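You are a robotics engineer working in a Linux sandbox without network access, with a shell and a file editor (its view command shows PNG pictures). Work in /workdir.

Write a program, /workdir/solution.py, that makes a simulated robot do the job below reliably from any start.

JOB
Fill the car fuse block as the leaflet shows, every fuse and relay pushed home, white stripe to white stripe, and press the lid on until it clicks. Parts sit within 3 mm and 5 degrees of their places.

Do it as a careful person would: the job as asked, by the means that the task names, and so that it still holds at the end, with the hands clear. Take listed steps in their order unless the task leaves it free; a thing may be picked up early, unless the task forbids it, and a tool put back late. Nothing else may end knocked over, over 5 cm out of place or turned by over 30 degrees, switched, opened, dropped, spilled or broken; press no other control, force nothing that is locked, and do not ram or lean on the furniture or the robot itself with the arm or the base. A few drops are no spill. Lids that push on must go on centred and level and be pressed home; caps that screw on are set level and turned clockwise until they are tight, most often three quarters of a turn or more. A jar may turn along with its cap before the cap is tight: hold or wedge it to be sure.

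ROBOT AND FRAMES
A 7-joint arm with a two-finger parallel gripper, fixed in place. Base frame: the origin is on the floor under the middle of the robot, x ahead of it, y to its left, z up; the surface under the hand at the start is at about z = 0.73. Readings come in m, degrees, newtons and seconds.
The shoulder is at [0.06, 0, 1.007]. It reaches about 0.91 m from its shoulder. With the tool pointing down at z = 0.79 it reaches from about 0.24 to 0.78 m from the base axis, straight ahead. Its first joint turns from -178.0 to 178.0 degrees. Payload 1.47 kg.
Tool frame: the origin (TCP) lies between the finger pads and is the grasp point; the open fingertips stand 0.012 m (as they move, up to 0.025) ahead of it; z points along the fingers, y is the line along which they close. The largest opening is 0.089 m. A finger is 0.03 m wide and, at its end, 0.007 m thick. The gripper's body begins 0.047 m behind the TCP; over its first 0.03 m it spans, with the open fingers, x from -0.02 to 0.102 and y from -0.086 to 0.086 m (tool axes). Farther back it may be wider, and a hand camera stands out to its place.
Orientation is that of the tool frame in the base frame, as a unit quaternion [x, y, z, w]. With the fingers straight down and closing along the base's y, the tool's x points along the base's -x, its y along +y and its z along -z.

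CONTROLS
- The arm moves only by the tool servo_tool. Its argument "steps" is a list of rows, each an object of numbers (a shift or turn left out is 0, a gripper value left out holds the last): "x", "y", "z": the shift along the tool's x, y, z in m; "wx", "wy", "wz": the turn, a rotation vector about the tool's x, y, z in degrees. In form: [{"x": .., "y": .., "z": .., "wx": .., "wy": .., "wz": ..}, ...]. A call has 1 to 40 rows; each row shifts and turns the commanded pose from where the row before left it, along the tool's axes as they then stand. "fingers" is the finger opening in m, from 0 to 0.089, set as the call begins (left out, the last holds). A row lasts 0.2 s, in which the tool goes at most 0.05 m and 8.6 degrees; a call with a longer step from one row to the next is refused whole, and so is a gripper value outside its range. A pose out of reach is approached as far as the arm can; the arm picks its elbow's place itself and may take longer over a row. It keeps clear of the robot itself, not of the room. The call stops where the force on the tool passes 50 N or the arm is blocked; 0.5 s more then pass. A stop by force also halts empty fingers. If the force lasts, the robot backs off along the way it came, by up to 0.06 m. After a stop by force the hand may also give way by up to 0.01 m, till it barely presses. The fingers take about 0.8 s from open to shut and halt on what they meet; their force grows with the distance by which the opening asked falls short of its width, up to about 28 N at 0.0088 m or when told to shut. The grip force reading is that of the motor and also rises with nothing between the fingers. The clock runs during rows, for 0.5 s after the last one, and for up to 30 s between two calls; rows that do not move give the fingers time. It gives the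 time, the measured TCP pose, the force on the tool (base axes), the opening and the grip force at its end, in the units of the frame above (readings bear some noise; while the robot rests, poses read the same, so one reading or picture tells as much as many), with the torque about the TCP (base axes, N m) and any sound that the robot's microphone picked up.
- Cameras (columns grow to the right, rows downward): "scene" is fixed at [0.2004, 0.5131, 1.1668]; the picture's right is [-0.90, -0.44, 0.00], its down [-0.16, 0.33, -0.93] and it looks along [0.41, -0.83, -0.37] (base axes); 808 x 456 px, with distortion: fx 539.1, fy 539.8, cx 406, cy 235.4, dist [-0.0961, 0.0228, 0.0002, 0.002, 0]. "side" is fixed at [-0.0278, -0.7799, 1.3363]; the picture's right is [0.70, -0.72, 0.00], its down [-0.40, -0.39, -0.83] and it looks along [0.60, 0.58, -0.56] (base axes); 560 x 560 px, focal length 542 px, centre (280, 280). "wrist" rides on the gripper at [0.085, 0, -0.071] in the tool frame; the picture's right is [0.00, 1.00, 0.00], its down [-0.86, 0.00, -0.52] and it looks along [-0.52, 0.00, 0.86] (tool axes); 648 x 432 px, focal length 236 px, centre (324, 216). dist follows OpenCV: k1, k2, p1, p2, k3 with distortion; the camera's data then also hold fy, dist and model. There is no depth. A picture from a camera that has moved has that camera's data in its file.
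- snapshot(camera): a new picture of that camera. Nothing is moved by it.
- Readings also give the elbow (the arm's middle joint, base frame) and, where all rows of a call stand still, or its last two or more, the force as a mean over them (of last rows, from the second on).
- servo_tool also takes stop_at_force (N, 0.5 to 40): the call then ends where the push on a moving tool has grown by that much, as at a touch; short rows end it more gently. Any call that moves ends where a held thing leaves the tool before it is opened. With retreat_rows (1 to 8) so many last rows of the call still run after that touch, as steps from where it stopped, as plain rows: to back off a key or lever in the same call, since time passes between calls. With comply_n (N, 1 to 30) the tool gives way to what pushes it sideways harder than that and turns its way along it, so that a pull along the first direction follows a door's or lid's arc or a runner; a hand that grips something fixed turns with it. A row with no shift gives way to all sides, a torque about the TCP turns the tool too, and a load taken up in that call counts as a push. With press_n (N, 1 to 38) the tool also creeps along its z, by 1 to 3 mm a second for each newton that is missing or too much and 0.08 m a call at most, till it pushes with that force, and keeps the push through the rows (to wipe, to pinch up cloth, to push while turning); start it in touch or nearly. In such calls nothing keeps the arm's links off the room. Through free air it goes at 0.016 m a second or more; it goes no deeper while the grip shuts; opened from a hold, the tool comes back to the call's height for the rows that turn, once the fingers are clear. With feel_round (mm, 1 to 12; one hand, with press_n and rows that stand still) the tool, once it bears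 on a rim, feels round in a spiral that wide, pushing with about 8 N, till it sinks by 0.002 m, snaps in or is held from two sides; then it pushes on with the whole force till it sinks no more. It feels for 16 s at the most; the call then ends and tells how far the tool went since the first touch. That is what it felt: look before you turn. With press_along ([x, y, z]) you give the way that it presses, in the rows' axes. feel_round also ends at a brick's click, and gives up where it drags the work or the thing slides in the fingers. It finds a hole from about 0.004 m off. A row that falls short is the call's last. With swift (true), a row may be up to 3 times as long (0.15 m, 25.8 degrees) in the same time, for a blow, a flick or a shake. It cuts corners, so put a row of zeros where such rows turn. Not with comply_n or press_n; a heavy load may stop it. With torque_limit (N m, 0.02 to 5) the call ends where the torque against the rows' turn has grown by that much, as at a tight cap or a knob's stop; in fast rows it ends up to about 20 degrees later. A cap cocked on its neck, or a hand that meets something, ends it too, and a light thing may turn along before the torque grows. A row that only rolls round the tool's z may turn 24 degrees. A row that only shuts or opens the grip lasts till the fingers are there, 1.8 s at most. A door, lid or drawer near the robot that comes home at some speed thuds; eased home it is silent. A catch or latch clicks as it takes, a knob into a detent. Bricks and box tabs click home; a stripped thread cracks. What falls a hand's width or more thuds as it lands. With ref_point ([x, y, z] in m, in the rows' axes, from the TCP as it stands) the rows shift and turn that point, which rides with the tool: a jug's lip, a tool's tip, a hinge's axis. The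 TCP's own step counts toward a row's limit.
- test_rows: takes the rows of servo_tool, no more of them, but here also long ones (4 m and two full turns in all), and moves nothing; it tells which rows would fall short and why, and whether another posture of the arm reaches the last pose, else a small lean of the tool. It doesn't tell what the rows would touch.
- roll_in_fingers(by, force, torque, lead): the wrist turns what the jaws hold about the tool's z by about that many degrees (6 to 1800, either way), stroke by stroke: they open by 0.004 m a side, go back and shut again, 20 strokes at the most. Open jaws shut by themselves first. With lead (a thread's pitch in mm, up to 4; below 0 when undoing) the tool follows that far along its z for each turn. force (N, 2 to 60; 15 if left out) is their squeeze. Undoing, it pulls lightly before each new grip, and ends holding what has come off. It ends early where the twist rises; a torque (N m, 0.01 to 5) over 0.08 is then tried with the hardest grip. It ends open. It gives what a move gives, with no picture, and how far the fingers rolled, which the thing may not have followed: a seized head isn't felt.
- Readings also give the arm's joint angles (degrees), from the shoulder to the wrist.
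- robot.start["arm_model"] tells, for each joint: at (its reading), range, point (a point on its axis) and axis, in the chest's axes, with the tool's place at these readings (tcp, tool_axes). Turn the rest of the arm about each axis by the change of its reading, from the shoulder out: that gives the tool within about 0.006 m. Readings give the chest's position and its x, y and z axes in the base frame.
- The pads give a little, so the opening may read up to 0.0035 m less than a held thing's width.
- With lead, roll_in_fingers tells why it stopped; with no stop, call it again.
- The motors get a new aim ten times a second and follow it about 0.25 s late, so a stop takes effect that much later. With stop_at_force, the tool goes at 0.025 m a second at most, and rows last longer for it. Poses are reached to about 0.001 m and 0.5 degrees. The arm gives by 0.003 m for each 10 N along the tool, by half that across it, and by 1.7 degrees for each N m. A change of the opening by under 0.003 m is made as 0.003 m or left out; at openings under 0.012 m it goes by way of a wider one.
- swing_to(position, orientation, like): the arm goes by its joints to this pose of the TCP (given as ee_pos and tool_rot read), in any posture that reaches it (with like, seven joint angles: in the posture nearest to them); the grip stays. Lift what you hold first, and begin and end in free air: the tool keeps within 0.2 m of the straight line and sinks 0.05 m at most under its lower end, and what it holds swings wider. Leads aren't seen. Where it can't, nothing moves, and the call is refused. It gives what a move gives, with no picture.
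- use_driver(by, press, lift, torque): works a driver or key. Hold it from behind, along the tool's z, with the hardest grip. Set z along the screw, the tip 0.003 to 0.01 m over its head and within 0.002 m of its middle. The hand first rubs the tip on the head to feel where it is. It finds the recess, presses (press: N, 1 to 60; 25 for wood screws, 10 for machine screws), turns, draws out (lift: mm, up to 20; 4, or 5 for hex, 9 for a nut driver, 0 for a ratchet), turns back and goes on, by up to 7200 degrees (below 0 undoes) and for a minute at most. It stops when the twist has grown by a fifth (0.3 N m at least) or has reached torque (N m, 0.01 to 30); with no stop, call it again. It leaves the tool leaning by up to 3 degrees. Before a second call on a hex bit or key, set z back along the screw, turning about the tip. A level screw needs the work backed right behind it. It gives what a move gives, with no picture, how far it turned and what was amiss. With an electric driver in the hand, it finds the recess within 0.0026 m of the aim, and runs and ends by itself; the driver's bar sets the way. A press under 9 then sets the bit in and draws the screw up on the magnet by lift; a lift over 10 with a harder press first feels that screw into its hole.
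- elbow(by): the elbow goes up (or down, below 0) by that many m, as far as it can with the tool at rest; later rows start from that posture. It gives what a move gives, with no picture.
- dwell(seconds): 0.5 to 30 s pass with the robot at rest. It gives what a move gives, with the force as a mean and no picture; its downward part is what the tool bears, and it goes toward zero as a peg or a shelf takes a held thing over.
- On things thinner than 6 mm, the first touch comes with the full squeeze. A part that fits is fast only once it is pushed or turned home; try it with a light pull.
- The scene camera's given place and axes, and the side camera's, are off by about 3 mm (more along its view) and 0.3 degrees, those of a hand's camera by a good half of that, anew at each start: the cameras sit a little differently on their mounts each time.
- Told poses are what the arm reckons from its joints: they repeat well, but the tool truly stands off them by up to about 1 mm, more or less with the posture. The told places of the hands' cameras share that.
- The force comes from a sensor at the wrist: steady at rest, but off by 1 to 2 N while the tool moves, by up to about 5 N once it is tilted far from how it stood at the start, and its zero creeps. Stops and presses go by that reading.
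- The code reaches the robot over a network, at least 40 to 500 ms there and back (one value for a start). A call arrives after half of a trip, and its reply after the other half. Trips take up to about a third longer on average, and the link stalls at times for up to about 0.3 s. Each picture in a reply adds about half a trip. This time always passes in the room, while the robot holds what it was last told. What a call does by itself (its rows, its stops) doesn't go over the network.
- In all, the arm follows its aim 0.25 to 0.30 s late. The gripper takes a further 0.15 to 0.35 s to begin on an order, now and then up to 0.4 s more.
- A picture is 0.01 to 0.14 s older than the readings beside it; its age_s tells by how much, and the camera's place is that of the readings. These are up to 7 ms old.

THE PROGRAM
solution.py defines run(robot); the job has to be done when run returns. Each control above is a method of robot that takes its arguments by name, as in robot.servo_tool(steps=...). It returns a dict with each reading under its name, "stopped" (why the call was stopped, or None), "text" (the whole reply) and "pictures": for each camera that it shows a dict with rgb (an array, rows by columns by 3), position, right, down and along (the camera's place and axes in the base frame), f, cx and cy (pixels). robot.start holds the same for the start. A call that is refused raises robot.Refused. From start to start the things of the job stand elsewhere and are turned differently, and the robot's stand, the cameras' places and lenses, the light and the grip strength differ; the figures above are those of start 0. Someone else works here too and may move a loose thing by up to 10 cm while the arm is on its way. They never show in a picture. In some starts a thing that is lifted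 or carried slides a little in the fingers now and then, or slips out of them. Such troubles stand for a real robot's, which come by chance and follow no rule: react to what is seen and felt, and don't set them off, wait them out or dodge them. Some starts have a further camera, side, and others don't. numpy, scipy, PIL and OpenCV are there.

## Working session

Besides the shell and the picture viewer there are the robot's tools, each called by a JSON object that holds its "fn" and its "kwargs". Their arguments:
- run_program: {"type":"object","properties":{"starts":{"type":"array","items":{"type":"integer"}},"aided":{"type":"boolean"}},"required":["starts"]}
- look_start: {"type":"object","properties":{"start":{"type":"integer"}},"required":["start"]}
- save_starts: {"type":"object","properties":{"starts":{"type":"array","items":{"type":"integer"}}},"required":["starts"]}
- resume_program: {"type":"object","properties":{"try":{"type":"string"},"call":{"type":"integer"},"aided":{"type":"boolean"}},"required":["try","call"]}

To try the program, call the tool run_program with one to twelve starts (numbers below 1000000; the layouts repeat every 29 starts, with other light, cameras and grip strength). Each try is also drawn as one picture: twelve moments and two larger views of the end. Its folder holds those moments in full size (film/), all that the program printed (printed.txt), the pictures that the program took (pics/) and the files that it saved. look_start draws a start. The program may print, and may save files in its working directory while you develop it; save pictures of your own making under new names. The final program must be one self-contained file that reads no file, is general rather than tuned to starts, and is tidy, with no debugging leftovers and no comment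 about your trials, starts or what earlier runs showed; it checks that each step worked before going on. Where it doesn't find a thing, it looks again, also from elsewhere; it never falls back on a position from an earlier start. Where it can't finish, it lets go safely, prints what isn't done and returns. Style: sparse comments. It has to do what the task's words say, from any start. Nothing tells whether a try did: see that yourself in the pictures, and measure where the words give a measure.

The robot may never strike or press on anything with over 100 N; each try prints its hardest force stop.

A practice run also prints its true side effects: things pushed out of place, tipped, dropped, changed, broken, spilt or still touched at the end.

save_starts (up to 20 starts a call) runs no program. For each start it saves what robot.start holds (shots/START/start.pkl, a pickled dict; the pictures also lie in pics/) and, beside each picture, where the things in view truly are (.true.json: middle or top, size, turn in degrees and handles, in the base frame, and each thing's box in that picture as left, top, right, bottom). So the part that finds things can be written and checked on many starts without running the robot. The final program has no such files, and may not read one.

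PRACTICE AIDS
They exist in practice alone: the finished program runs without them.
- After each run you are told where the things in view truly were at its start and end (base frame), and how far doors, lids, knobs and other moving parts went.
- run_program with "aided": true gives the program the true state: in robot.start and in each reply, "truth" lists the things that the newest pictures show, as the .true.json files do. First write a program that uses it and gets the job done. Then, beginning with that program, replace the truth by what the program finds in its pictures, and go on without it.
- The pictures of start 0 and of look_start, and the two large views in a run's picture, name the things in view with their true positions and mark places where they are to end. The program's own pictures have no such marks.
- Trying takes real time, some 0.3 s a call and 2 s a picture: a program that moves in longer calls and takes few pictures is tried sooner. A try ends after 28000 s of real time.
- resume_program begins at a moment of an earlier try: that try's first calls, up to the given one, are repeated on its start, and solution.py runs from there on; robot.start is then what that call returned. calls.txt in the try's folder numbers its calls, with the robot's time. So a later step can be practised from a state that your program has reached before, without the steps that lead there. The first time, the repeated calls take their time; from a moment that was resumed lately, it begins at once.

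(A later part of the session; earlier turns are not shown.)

```bash
cd /workdir && ls && wc -l src/*.py && cat mk.sh
```

```text
bak
data
exp
mk.sh
pics
runs
shots
solution.py
src
start0
tmp
   95 src/a_base.py
   95 src/b_kin.py
  158 src/c_shapes.py
   32 src/c_solids.py
  202 src/d_view.py
  222 src/e_find.py
  285 src/f_plan.py
  194 src/g_arm.py
  233 src/h_bench.py
  319 src/i_job.py
 1835 total
#!/bin/bash
cd /workdir; cat src/*.py "$@" > solution.py; python3 -c "import ast;ast.parse(open('solution.py').read())"; wc -l solution.py
```

```bash
cd /workdir && cat src/i_job.py
```

```text
# ---------------------------------------------------------------- the job

TOUCH, HELD_PUSH, FIRM_PUSH = 3, 20, 44
ON_TABLE = ("rest", "stand")
PATIENCE = 24


class Job:
    def __init__(self, robot):
        self.arm = Arm(robot)
        self.bench = Bench(self.arm)
        self.planner = self.grip = None

    def lower(self, tool, beyond=0.0, **options):
        """Comes down to a pose, ready to stop at a touch; gives how far above it the hand ended."""
        out = way_out(tool)
        legs = [(shifted(tool, lift * out), step) for lift, step in ((0.025, 0.02), (0.006, 0.005), (-beyond, 0.0015))]
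        self.arm.move(*[leg for leg in legs[:2] if leg[0][2, 3] < self.arm.aim[2, 3]], legs[2],
                      stop_at_force=TOUCH, **options)
        return (self.arm.aim - tool)[:3, 3] @ out

    def withdraw(self):
        out = shifted(self.arm.aim, 0.02 * way_out(self.arm.aim))
        self.arm.move((out, 0.007), (self.arm.above(out), 0.025))

    def fail(self, why):
        self.planner.shunned.append(self.arm.aim)
        self.bench.doubts.append(apply(self.arm.aim, 0.02 * Z))
        raise Snag(why)

    def approach(self, part, grip):
        """Hovers over a part, makes sure of it and its neighbours, and gives the hand's pose for the grip."""
        bench = self.bench
        self.arm.travel(part.pose @ grip["hold"])
        view = bench.look()
        if not bench.audit(view, part.middle):
            raise Snag("things have moved")
        if part.shape is not LID and (seen := bench.sight(view, part)) is not None:
            part.pose = striped([view], part.moved(seen)) if seen[2, 2] > 0.7 else seen
            if not alike(seen, part.pose, 0.001, 1):
                raise Snag("the stripe is on another side")
        for each in bench.loose:
            each.trusted = False
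        return part.pose @ grip["hold"]

    def drag(self, move):
        arm, part = self.arm, move.part
        way = move.target @ inv(part.pose)
        tool = self.approach(part, move.grip)
        if abs(self.lower(tool, 0.006, fingers=0.0)) > 0.005:
            self.fail("the fingertips missed the part")
        arm.shift(-0.0017 * Z)
        arm.move((way @ arm.aim, 0.003), stop_at_force=15)
        self.planner.shunned.append(tool)
        self.bench.doubts.append(apply(way, part.middle))
        self.withdraw()

    def take(self, move):
        arm, bench, part, grip = self.arm, self.bench, move.part, move.grip
        tool = self.approach(part, grip)
        unloaded = arm.force
        pads = np.vstack([corners(b) for b in finger_boxes(grip["width"], FINGER[:1])])
        spare = apply(tool, pads)[:, 2].min() - part.middle[2] + 0.004
        feel = part.shape is FUSE and abs(part.pose[2, 1]) > 0.99 and spare < 0.003
        short = self.lower(tool, spare + 0.003 if feel else 0, fingers=float(grip["opening"]))
        if short > 0.003:
            self.fail("the fingers met something on the way down")
        if feel and arm.state["stopped"]:
            part.pose = shifted(part.pose, np.clip(short + spare, -0.0015, 0.0015) * Z)
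        if feel or arm.state["stopped"]:
            arm.shift(max(spare if feel else 0, 0.0006) * Z, 0.002)
        arm.fingers(0)
        as_planned = abs(arm.width - grip["width"]) < 0.002 + 0.5 * (grip["opening"] - grip["width"])
        by_body = np.abs(arm.width - np.ptp(part.shape.body, axis=0)).min() < 0.002
        if not (as_planned or (by_body and move.kind == "rest")):
            arm.fingers(grip["opening"])
            self.fail("the fingers did not close on the part")
        arm.load, self.grip = part.moved(inv(arm.aim) @ part.pose), grip
        bench.doubts += [t.middle for t in bench.loose if t is not part and apart(t, [part]) < 0.0015]
        bench.remove(part)
        if part.shape is not LID and apart(part, [bench.large[BOARD]]) < 0.003 and not self.comes_free(unloaded):
            self.prise(unloaded)
            self.fail("the part was wedged")
        up = shifted(arm.aim, 0.015 * Z)
        arm.move((up, 0.005), (arm.above(up), 0.02))

    def comes_free(self, unloaded):
        """Lifts the load a little; if the board comes along, sets it down again."""
        self.arm.shift(0.004 * Z, 0.002, still=2)
        free = unloaded[2] - self.arm.force[2] < 1
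        if not free:
            self.arm.shift(-0.004 * Z, 0.002)
        return free

    def stroke(self, axis, unloaded):
        """Turns the load step by step while bearing on it; stops and tells if the board turns along."""
        arm, board, gives = self.arm, self.bench.large[BOARD], True
        for degrees in (0, 8, 8, 8, 8):
            before, step = arm.aim, turned((arm.aim @ arm.load.pose)[:3, 3], axis, degrees)
            arm.move((shifted(step @ before, GIVE * (arm.force - unloaded - 10 * Z)), 0.02), still=1)
            if degrees and self.bench.went_along(board, step):
                gives = not arm.move((before, 0.02))
                break
        arm.move((arm.tool, 0.008))
        return gives

    def loosenings(self):
        """Axes about which a wedged load may turn free, the likeliest first."""
        board, held = self.bench.large[BOARD].pose, self.arm.aim @ self.arm.load.pose
        blades = apply(inv(board) @ held, [0.008 * X, -0.008 * X]) / MM
        at_holes = blades[:, 0].mean() < HOLE + 18
        inward = [np.cross(board[:3, k], Z) * np.copysign(1, blades[:, k].mean()) for k in ((1, 0) if at_holes else (0, 1))]
        twist = Z * np.copysign(1, wrap(4 * turn_between(Z, X, blades[0] - blades[1])))
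        tip = held[:3, 1] * np.copysign(1, np.diff(np.abs(blades[:, 1:2] - RAILS).min(1)))
        if self.arm.load.shape is RELAY:
            return [*inward, -twist, twist]
        return [twist, *inward, -twist] if at_holes else [tip, *inward, twist, -twist]

    def prise(self, unloaded):
        """Works a wedged part loose; it is tipped further, with a new grip, where it turns between the pads."""
        arm, upright = self.arm, self.arm.aim[:3, :3]
        for axis in self.loosenings():
            in_plane = abs(axis @ upright[:, 1]) > 0.9
            for _ in range(3 if in_plane else 1):
                gives = self.stroke(axis, unloaded)
                if gives and self.comes_free(unloaded):
                    return
                middle = apply(arm.aim, arm.load.middle)
                back = pose(middle, upright @ arm.aim[:3, :3].T) @ pose(-middle) @ arm.aim
                if in_plane:
                    arm.load.pose = inv(back) @ arm.aim @ arm.load.pose
                    arm.fingers(self.grip["opening"])
                arm.move((back, 0.02))
                arm.fingers(0)
                if not gives:
                    break
        self.release()

    def carry(self, move):
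        """Brings the load over its place and gives the move as it then stands."""
        arm, bench = self.arm, self.bench
        for _ in range(4):
            base = self.base_of(move)
            before = base.pose
            arm.travel(move.target @ inv(arm.load.pose))
            if bench.audit(bench.look(), move.target[:3, 3]):
                return move if move.kind in ON_TABLE else move._replace(target=base.pose @ inv(before) @ move.target)
            move = self.planner.place(move.part, self.grip, bench.seats(arm.load), bench.large[BOARD], bench.things())
            if not move.part:
                break
        raise Snag("there is no way to put the part in place")

    def base_of(self, move):
        return self.bench.large[FUSE_BLOCK if move.kind == "seat" else BOARD]

    def enter(self, move):
        """Feels the blades, or the lid's rim, into their place."""
        arm, base = self.arm, self.base_of(move)
        place = inv(base.pose) @ move.target
        depth = (BLOCK_TOP - LEDGE) * MM if arm.load.shape is LID else 0.012
        early = self.lower(shifted(move.target @ inv(arm.load.pose), (depth + 0.008) * Z), still=1)
        if early > 0.004:
            self.fail("something is in the way")
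        if arm.state["stopped"]:
            arm.shift(0.004 * Z, still=1)
        view = self.bench.look()
        clear = [view.behind(self.bench.things(base))]
        seen = fit(clear, base.shape.edges, base.pose[None], (3, 2, 1.5, 1.5), LEVEL, hold=10)[0][0]
        home = arm.aim @ inv(self.bench.tool_of(view)) @ seen @ place @ inv(arm.load.pose)
        arm.move((shifted(home, (arm.aim - home)[2, 3] * Z), 0.004))
        unloaded, short, push = arm.force, self.lower(home, 0.002), HELD_PUSH if move.kind == "seat" else TOUCH
        for reach in (0.0045, 0.007):
            if arm.load.shape is LID and (arm.tool - home)[2, 3] > 0.002:
                self.rub(reach, unloaded)
        on_top = short > depth - 0.004 and arm.load.shape is not LID
        sank = arm.bear(push, home[2, 3] - 0.002) if on_top or push > TOUCH else 0
        if on_top and sank < 0.0025 and not arm.heard:
            top = arm.tool[2, 3]
            arm.move(still=2, press_n=push, feel_round=5, press_along=(-arm.aim[2, :3]).tolist())
            arm.aim = arm.tool
            if "sank" not in str(arm.state["stopped"]) and not arm.heard and top - arm.tool[2, 3] < 0.006:
                self.fail("the part does not go in")

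    def rub(self, reach, unloaded):
        """Slides the lid to and fro, bearing on it lightly, so that its rim drops over the block's step."""
        arm = self.arm
        axes = reach * (arm.aim @ arm.load.pose)[:3, :3]
        legs = [(shifted(arm.aim, axes @ way), 0.0016) for axis in (Y, X, Y) for way in (axis, -axis, 0 * axis)]
        if arm.move(*legs, still=2, press_n=6, press_along=(-arm.aim[2, :3]).tolist()):
            arm.aim = shifted(arm.aim, ((arm.tool - arm.aim)[2, 3] - GIVE * (arm.force - unloaded)[2]) * Z)
        arm.move((arm.tool, 0.008))

    def release(self):
        arm = self.arm
        put, arm.load = arm.load.moved(arm.aim @ arm.load.pose), None
        arm.fingers(max(self.grip["opening"], arm.width + 0.006))
        self.withdraw()
        return put

    def push_home(self, part, seat):
        """Presses on a part, or on the lid's handle, with the shut fingertips; tells whether it is home."""
        arm, home = self.arm, part.moved(seat)
        grips = touches(arm.kin, home, apply(seat, part.shape.body[1, 2] * Z))
        costs = 3 * grips["cost"] + self.planner.risk(home, grips, self.bench.things(part))
        tool = seat @ grips["hold"][np.argmin(costs + [gap(arm.aim, seat @ hold)[1] / 3000 for hold in grips["hold"]])]
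        arm.travel(shifted(tool, 0.03 * Z))
        arm.fingers(0)
        if self.lower(tool, 0.004) > 0.015:
            self.fail("something is in the way")
        arm.bear(FIRM_PUSH, tool[2, 3] - 0.006)
        flush = part.shape is not LID and abs((arm.tool - tool)[2, 3]) < 0.0016
        self.withdraw()
        return arm.heard or flush

    def perform(self, move):
        arm, bench = self.arm, self.bench
        arm.heard = False
        if move.kind == "drag":
            return self.drag(move)
        put = move.part
        if move.kind != "push":
            self.take(move)
            move = self.carry(move)
            arm.heard = False
            if move.kind not in ON_TABLE:
                self.enter(move)
            elif self.lower(move.target @ inv(arm.load.pose), 0.008) > 0.01:
                self.fail("something is in the way")
            askew = abs(arm.width - self.grip["width"]) > 0.004
            put = self.release()
            if move.kind == "hole" or (askew and move.kind in ON_TABLE):
                bench.doubts.append(put.middle)
            if move.kind != "seat":
                return bench.add(put.moved(move.target))
            bench.add(put)
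        if not arm.heard and not self.push_home(put, move.target):
            self.fail("the part does not click home")
        bench.mark_seated(put, move.target)

    def recover(self):
        """Gets the hand empty and up again."""
        arm, bench = self.arm, self.bench
        with contextlib.suppress(Snag):
            self.withdraw()
            if arm.load:
                self.lay_down()
        if arm.lost:
            bench.mislay(arm.lost)
            arm.lost = None
            self.withdraw()

    def lay_down(self):
        arm = self.arm
        held = arm.load.moved(arm.aim @ arm.load.pose)
        for spot, bearing in self.planner.spots(held, self.bench.things(), 0.17 if held.shape is LID else 0.09):
            put = held.moved(pose(spot, rot(Z, bearing - arm.kin.polar(held.middle)[0]) @ held.pose[:3, :3]))
            with contextlib.suppress(Snag):
                arm.travel(shifted(put.pose, -arm.ground.over(put) * Z) @ inv(held.pose) @ arm.aim)
                break
        if arm.load:
            self.lower(shifted(arm.aim, -arm.ground.over(held.moved(arm.aim @ arm.load.pose)) * Z), 0.008)
            self.bench.mislay(self.release())

    def step(self):
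        """Clears up what is in doubt and makes the next move."""
        bench = self.bench
        for _ in range(12):
            if bench.doubts:
                bench.recount(bench.doubts[-1])
        wanted = {LEAFLET[row][1][column] for row, column in bench.due()}
        for colour in wanted & set(bench.missing()):
            bench.search(colour)
        if not wanted:
            bench.locate(bench.large[LID])
        move = self.planner.choose(bench)
        if not move.part:
            bench.doubts += [part.middle for part in bench.loose if bench.seats(part)]
            raise Snag("no part that is due can be found and taken")
        self.perform(move)
        for thing in bench.large.values():
            thing.trusted = False

    def work(self):
        bench = self.bench
        bench.survey()
        self.planner = Planner(self.arm.kin, self.arm.ground)
        tries, reason = Counter(), Snag("no move brought a part nearer to its place")
        while not bench.closed:
            tries[len(bench.seated)] += 1
            if tries[len(bench.seated)] > PATIENCE:
                raise reason
            try:
                self.step()
            except Snag as snag:
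                reason = snag
                self.recover()

    def stand_clear(self):
        arm = self.arm
        with contextlib.suppress(Snag):
            if arm.load:
                self.lay_down()
            arm.shift(0.06 * Z + 0.06 * unit(arm.kin.shoulder - arm.aim[:3, 3]), fingers=WIDE)

    def undone(self):
        parts = [f"{NAMES[colour]} {'fuse' if row else 'relay'}" for row, (_, colours) in enumerate(LEAFLET)
                 for column, colour in enumerate(colours) if (row, column) not in self.bench.seated]
        return ", ".join(parts + ["lid"])


def run(robot):
    job = Job(robot)
    try:
        job.work()
    except (Snag, robot.Refused) as reason:
        print(f"Not fitted: {job.undone()} ({reason}).")
    job.stand_clear()
```

```bash
cd /workdir && cat src/f_plan.py
```

```text
# ---------------------------------------------------------------- planning

FINGER = [(15, 0, 7.5, 0, 42), (9, 0, 14, 8, 42), (13, 3, 24, 38, 62)]
HAND = np.array([box((-22, 33), 55, (-47, -110)), box(13, 86, (-40, -100)), box((-57, 0), 35, (-85, -123)),
                 box((30, 103), 24, (-66, -80)), box((30, 115), 24, (-80, -104)), box(42, 55, (-110, -165)),
                 box(48, 48, (-165, -330))])
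GRIP = np.dtype([("hold", float, (4, 4)), ("width", float), ("opening", float), ("cost", float), ("turn", int)])
SKEWS = ([np.eye(3)] + [rot(axis, a) for axis in (X, Y) for a in (-6, 6)]
         + [rot(axis, a) for axis in (X, Z, unit(X + Z), unit(X - Z)) for a in (-24, -12, 12, 24)])


def make_grips(body, axis, turns, step):
    """Grips across one axis of a box, for these attitudes of the tool in the box's frame."""
    ticks = [[body[:, k].mean()] if k == axis else np.arange(body[0, k] + MM / 2, body[1, k], MM) for k in range(3)]
    plane = np.array(list(itertools.product(*ticks)))
    grips = [np.zeros(0, GRIP)]
    for turn in turns:
        p, side = plane @ turn, np.abs(turn[axis]) * (body[1, axis] - body[0, axis]) / 2
        x, z = (a.reshape(-1, 1) for a in np.meshgrid(p[:, 0].mean() + np.arange(-20, 21, 4) * MM,
                                                      np.arange(p[:, 2].max() + side[2] + 3 * MM, p[:, 2].min(), -step * MM)))
        held = (np.abs(p[:, 0] - x) + side[0] < 0.014) & (p[:, 2] + side[2] < z - MM)
        enough = held.sum(1) >= 12
        x, z, held = x[enough, 0], z[enough, 0], held[enough]
        area = held.sum(1)
        centre = held @ p / area[:, None]
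        each = np.zeros(len(area), GRIP)
        each["width"] = 2 * side[1]
        each["opening"] = 2 * (side[1] + np.abs(held * (p[:, 1] - centre[:, 1:2])).max(1)) + 0.006
        each["hold"] = pose(np.c_[x, centre[:, 1], z - fingertip(2 * side[1])] @ turn.T, turn)
        each["cost"] = 12 / area + 8 * np.linalg.norm(centre - p.mean(0), axis=1) + 5 * np.abs(x - centre[:, 0])
        each["turn"] = hash(turn.round(3).tobytes())
        grips.append(each)
    return np.concatenate(grips)


def attitudes(axis, step):
    """The tool's turns round a closing line along this axis."""
    y, z = np.eye(3)[axis], Y if axis == 2 else -Z
    first = np.c_[np.cross(y, z), y, z]
    return np.array([first @ rot(Z, flip) @ rot(Y, a) for flip in (0, 180) for a in range(0, 360, step)])


GRIPS = {shape: np.concatenate([make_grips(shape.body, axis, attitudes(axis, 10), step) for axis, step in enumerate(steps)])
         for shape, steps in ((FUSE, (1.2, 3)), (RELAY, (3, 3)), (LID, (3, 3)))}


def rough_grips(part, skews=SKEWS, steep=0.72):
    """Grips that may sit askew or end to end: good enough to lay a part elsewhere."""
    body, blades = part.shape.solids
    whole = np.array([blades[0], np.r_[blades[1, :2], body[1, 2]]])
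    grips = []
    for axis, skew in itertools.product(range(3), skews):
        turns = attitudes(axis, 15) @ skew
        tools = part.pose[:3, :3] @ turns
        turns = turns[(tools[:, 2, 2] < -steep) & (np.abs(tools[:, 2, 1]) < abs(part.pose[2, axis]) + 0.15)]
        grips.append(make_grips(whole if axis == 2 else body, axis, turns, 1.2 if part.shape is FUSE else 3))
        grips[-1]["cost"] += 2 * np.linalg.norm(rotvec(skew))
    return np.concatenate(grips)


def touches(kin, thing, point):
    """Ways to set the shut fingertips on a point of a thing, given as grips."""
    across = rot(Z, kin.polar(point)[0]) @ Y
    leans = np.repeat([0, 10, 20, 35, 50], 24)
    each = np.arange(len(leans))
    heading = turn_between(Z, X, thing.pose[:3, np.abs(thing.pose[2, :3]).argmin()])
    turns = rot(across, -leans) @ rot(Z, heading + 15 * each) @ DOWN
    tips = np.c_[-np.tanh(turns[:, 2, :2] * 30) * [0.015, 0.006], np.full(len(each), fingertip(0))]
    grips = np.zeros(len(each), GRIP)
    grips["hold"] = inv(thing.pose) @ pose(point, turns) @ pose(-tips)
    grips["cost"], grips["turn"] = leans / 60, each
    return grips


def way_out(tools):
    """The steepest way up that keeps the pads in their planes."""
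    return unit(Z - tools[..., 2:3, 1] * tools[..., :3, 1])


Move = namedtuple("Move", "cost part grip target kind")
NO_MOVE = Move(np.inf, None, None, None, None)


def cheapest(moves):
    return min(moves, key=lambda move: move.cost, default=NO_MOVE)


class Planner:
    """Chooses how to take a part and where to put it, by the risk of each way."""

    def __init__(self, kin, ground):
        self.kin, self.ground, self.reach, self.shunned = kin, ground, {}, []

    def reach_cost(self, at, middle, grips):
        turns, first, which = np.unique(grips["turn"], return_index=True, return_inverse=True)
        tools = pose(apply(at, middle), at[:3, :3] @ grips["hold"][first, :3, :3]) @ pose([0, 0, -0.02])
        keys = [np.rint(t[:3] * [30, 30, 30, 300]).astype(int).tobytes() for t in tools]
        if new := [i for i, key in enumerate(keys) if key not in self.reach]:
            low, high = (self.kin.postures(shifted(tools[new], lift * Z))[1] for lift in (0, 0.09))
            self.reach.update(zip((keys[i] for i in new), np.maximum(low, high)))
        return np.array([self.reach[key] for key in keys])[which]

    def risk(self, part, grips, others, straddle=False):
        """The cost of having the hand at each grip of a part, among these other things."""
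        cost = np.full(len(grips), np.inf)
        tools = part.pose @ grips["hold"]
        fingers = np.array(finger_boxes(0, FINGER))
        boxes = np.concatenate([fingers, HAND])
        halves, n = np.diff(boxes, axis=1)[:, 0] / 2, len(fingers)
        centres = np.tile(boxes.mean(1), (len(grips), 1, 1))
        centres[:, :n, 1] += np.sign(centres[:, :n, 1]) * grips["opening"][:, None] / 2
        centres[:, :n, 2] += (fingertip(grips["width"]) - fingertip(0))[:, None]
        up = tools[:, None, 2]
        low = (centres * up[..., :3] - halves * np.abs(up[..., :3])).sum(-1) + up[..., 3] - self.ground.z
        least, scale = np.repeat([[0.4, 1.2], [5, 4]], [n, len(HAND)], 0).T * MM
        keep = np.flatnonzero((low > least + 0.4 * MM).all(1) & (tools[:, 2, 2] < -0.3))
        if len(keep):
            cost[keep] = self.reach_cost(part.pose, part.shape.middle, grips[keep])
            keep = keep[np.isfinite(cost[keep])]
        if not len(keep):
            return cost
        frames = tools[keep, None] @ pose(centres[keep])
        halves = np.tile(halves, (len(keep), 1))
        near = [t for t in others if np.linalg.norm(t.middle - part.middle) < (0.4 if t.colour == OTHER else 0.2)]
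        free = low[keep] + MM
        for lift in (0, 0.015):
            lifted = shifted(frames, lift * way_out(frames)).reshape(-1, 4, 4)
            free = np.minimum(free, clearance(lifted, halves, near, 0.02).reshape(free.shape))
            if straddle:
                free = np.minimum(free, clearance(lifted, halves, [part], 0.02).reshape(free.shape) + MM)
        wall = self.ground.room(apply_all(tools[keep], np.vstack([corners(b) for b in boxes]))).min(1)
        clear = (free > least).all(1) & (wall > 0)
        cost[keep] += np.where(clear, np.exp(((least - free) / scale).max(1).clip(None, 0)), np.inf)
        for failed in self.shunned:
            if np.linalg.norm(apply(failed, 0.02 * Z) - part.middle) < 0.03:
                cost += 0.4 * np.exp(-((tools - failed)[:, :3, :3] ** 2).sum((1, 2)) / 2)
        return cost

    def best(self, part, grips, costs, targets, others, bound=np.inf):
        """The cheapest move to one of the targets, each of them (cost, pose, kind)."""
        best = NO_MOVE._replace(cost=bound)
        for extra, target, kind in sorted(targets, key=lambda t: t[0]):
            lean = np.arccos(-(target[2, :3] @ grips["hold"][:, :3, 2].T).clip(-1, 1))
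            total = costs + extra + (np.where(lean < 0.55, 2.5 * lean, np.inf) if kind == "seat" else 0.1 * lean)
            keep = np.flatnonzero(total < best.cost)
            if len(keep):
                total = total[keep] + self.risk(part.moved(target), grips[keep], others)
                best = cheapest([best, Move(total.min(), part, grips[keep[total.argmin()]], target, kind)])
        return best if best.part else NO_MOVE

    def spots(self, part, others, room):
        """A few bare places on the table, well within reach and clear of other things."""
        points = self.ground.bare[::3]
        bearing, radius = self.kin.polar(points)
        free = clearance(pose(points), np.tile([0, 0, 0.1], (len(points), 1)), others, room)
        cost = np.linalg.norm(points - part.middle, axis=1) + 30 * (room - free) + 60 * (radius - 0.56) ** 2
        cost += np.maximum(0, bearing + 35 - self.kin.polar(np.r_[POST, 0])[0]) / 20
        cost[free < room - 0.04] = np.inf
        for _ in range(2):
            if np.isfinite(cost).any():
                spot = points[cost.argmin()]
                cost[np.linalg.norm(points - spot, axis=1) < 0.12] = np.inf
                yield spot, self.kin.polar(spot)[0]

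    def seats(self, part, sockets):
        """A relay goes straight in only from upright, where its stripe shows from above; the lid only from level."""
        turns = (0,) if part.shape is RELAY else (0, 180)
        cost = np.inf if part.pose[2, 2] < {FUSE: -1, RELAY: 0.7, LID: 0.9999}[part.shape] else 0
        return [(cost, socket @ pose(r=rot(Z, a)), "seat") for socket in sockets for a in turns]

    def stands(self, part, board, seats, others):
        """Places where a part stands upright, so that it can be taken again from above."""
        if part.shape is RELAY:
            return [(1 + 0.1 * i, pose(spot + 0.012 * Z, rot(Z, bearing + a)), "stand")
                    for i, (spot, bearing) in enumerate(self.spots(part, others, 0.08)) for a in range(0, 360, 30)]
        grips = GRIPS[FUSE][GRIPS[FUSE]["hold"][:, 2, 2] < -0.9]
        grips = grips[grips["cost"] < 0.15]
        onward = (np.min([self.risk(part.moved(seat), grips, others) for _, seat, _ in seats], 0)
                  + 2.5 * np.arccos(-grips["hold"][:, 2, 2].clip(-1, 1)))
        places = ([(1, x, y, 0, "slot") for x in SLOTS for y in RAILS]
                  + [(1.5, HOLE, y, a, "hole") for y in RAILS for a in (45, -45)])
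        targets = []
        for cost, x, y, a, kind in places:
            there = part.moved(board.pose @ pose(np.array([x, y, BOARD_TOP]) * MM, rot(Z, a)))
            if apart(there, [t for t in others if t is not board]) > 0.004:
                cost += (self.risk(there, grips, others) + onward).min()
                targets += [(cost, there.pose @ pose(r=rot(Z, flip)), kind) for flip in (0, 180)]
        return targets

    def rests(self, part, others):
        """Places on the table where a part lies so that it is easy to take."""
        if part.shape is LID:
            return [(1 + 0.1 * i, pose(spot, rot(Z, bearing + a)), "rest")
                    for i, (spot, bearing) in enumerate(self.spots(part, others, 0.17)) for a in range(0, 360, 45)]
        lying = pose(r=rot(Y, -90)) @ pose(r=rot(Z, (90, -90) if part.shape is FUSE else (0, 90, 180, -90)))
        return [(2.5 + 0.1 * i + abs(a) / 300,
                 pose(spot + part.shape.body[1, 1] * Z, rot(Z, bearing + a)) @ side @ pose(-part.shape.middle), "rest")
                for i, (spot, bearing) in enumerate(self.spots(part, others, 0.09))
                for a in (0, 45, -45, 90, -90, 135, -135, 180) for side in lying]

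    def slides(self, part, board, others, turns, distances):
        """Places that a part can slide to, rated by how well it could be gripped there."""
        def free(thing):
            return apart(thing.moved(shifted(thing.pose, 0.002 * Z)), others)

        def effort(thing, grips):
            return np.min(grips["cost"] + self.risk(thing, grips, others), initial=3)

        lying = [*laid_flat(part, self.ground.z)[:2], part]
        plain = [(grips := rough_grips(t, SKEWS[:1], 0.85))[grips["cost"] < 0.7] for t in lying]
        tight, now = min(free(part), 0) - 0.4 * MM, effort(part, plain[-1])
        for heading, turn, far in itertools.product(range(0, 360, 15), turns, distances):
            slide = np.r_[far * rot(Z, heading) @ board.pose[:3, 0], 0, 0, np.radians(turn)]
            if all(free(part.moved(nudged(part.pose, s * slide))) > tight for s in (1, 0.5, 0.25, 0.75, 0.1)):
                ends = zip((t.moved(nudged(t.pose, slide)) for t in lying), plain)
                end, grips = next(pair for pair in ends if free(pair[0]) > tight)
                if plausible(end, others, self.ground) and self.ground.room(end.middle) > 0.03:
                    then = effort(end, grips)
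                    yield 3.3 + 6 * far + then + 2 * (then > now - 0.2), nudged(part.pose, slide), "drag"

    def drag(self, part, board, others):
        """The best way to slide a part under the fingertips to where it can be gripped."""
        up = np.abs(part.pose[2, :3]).argmax()
        top = part.middle + part.pose[:3, up] * np.sign(part.pose[2, up]) * np.ptp(part.shape.body[:, up]) / 2
        grips = np.concatenate([touches(self.kin, part, top + side * part.pose[:3, k])
                                for k in range(3) if k != up for side in (0.003, -0.003)])
        costs = grips["cost"] + self.risk(part, grips, others)
        grips, costs = grips[np.isfinite(costs)], costs[np.isfinite(costs)]
        askew = wrap(4 * turn_between(Z, part.pose[:3, (up + 1) % 3], board.pose[:3, 0])) / 4
        move = self.best(part, grips, costs, self.slides(part, board, others, (0, askew), (0.015, 0.03, 0.05)), others)
        if move.cost > 5 and len(grips):
            bolder = self.slides(part, board, others, (0, -60, 60), (0.025, 0.06, 0.11))
            move = cheapest([move, self.best(part, grips, costs, bolder, others)])
        return move

    def plan(self, part, seats, board, others):
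        """The next move for a part on its way to one of these seats; with none, a move out of the way."""
        seats, grips, lid = self.seats(part, seats), GRIPS[part.shape], part.shape is LID
        for _, seat, _ in seats:
            if alike(part.pose, shifted(seat, np.clip((part.pose - seat)[2, 3], 0, 0.009) * Z), 0.0025, 8):
                return Move(0, part, None, seat, "push")
        costs = grips["cost"] + self.risk(part, grips, others, straddle=lid)
        grips, costs = grips[np.isfinite(costs)], costs[np.isfinite(costs)]
        move = self.best(part, grips, costs, seats, others)
        if move.cost > 1.2 and len(grips) and seats and not lid:
            stands = self.stands(part, board, seats, others)
            move = cheapest([move, self.best(part, grips, costs, stands, others, move.cost)])
        if move.cost > (1 if lid else 2.6):
            rests = self.rests(part, others)
            move = cheapest([move, self.best(part, grips, costs, rests, others, move.cost)])
            if move.cost > 3.2 and not lid:
                grips = rough_grips(part)
                costs = grips["cost"] + self.risk(part, grips, others, straddle=True)
                move = cheapest([move, self.best(part, grips, costs, rests, others, move.cost)])
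        if move.cost > 4.2 and not lid:
            move = cheapest([move, self.drag(part, board, others)])
        loose = [t for t in others if t.colour != OTHER]
        covered = min(apart(part.moved(shifted(part.pose, lift * Z)), loose) for lift in (0.005, 0.012)) < -0.002
        return move._replace(cost=move.cost + 1.5 * covered)

    def choose(self, bench):
        """The best move for a part that is due, or else for one that is in its way."""
        board, moves = bench.large[BOARD], {}
        for part in sorted(filter(bench.seats, [*bench.loose, bench.large[LID]]), key=lambda t: -t.pose[2, 2]):
            moves[part] = self.plan(part, bench.seats(part), board, bench.things(part))
            if moves[part].cost < 2:
                break
        best = cheapest(moves.values())
        for part in moves if best.cost > 3.4 else ():
            near = {t: d for t in bench.loose if t not in moves and (d := np.linalg.norm(t.middle - part.middle)) < 0.07}
            if near and self.plan(part, bench.seats(part), board, bench.things(part, *near)).cost < best.cost - 0.4:
                aside = [self.plan(t, [], board, bench.things(t)) for t in near]
                aside = [move._replace(cost=move.cost + 40 * near[move.part]) for move in aside if move.cost < best.cost]
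                if aside:
                    return cheapest(aside)
        return best

    def place(self, part, grip, seats, board, others):
        """The best place for a part that is already in the fingers."""
        targets = self.seats(part, seats)
        if targets and part.shape is not LID:
            targets += self.stands(part, board, targets, others)
        return self.best(part, np.array([grip]), np.zeros(1), targets + self.rests(part, others), others)
```

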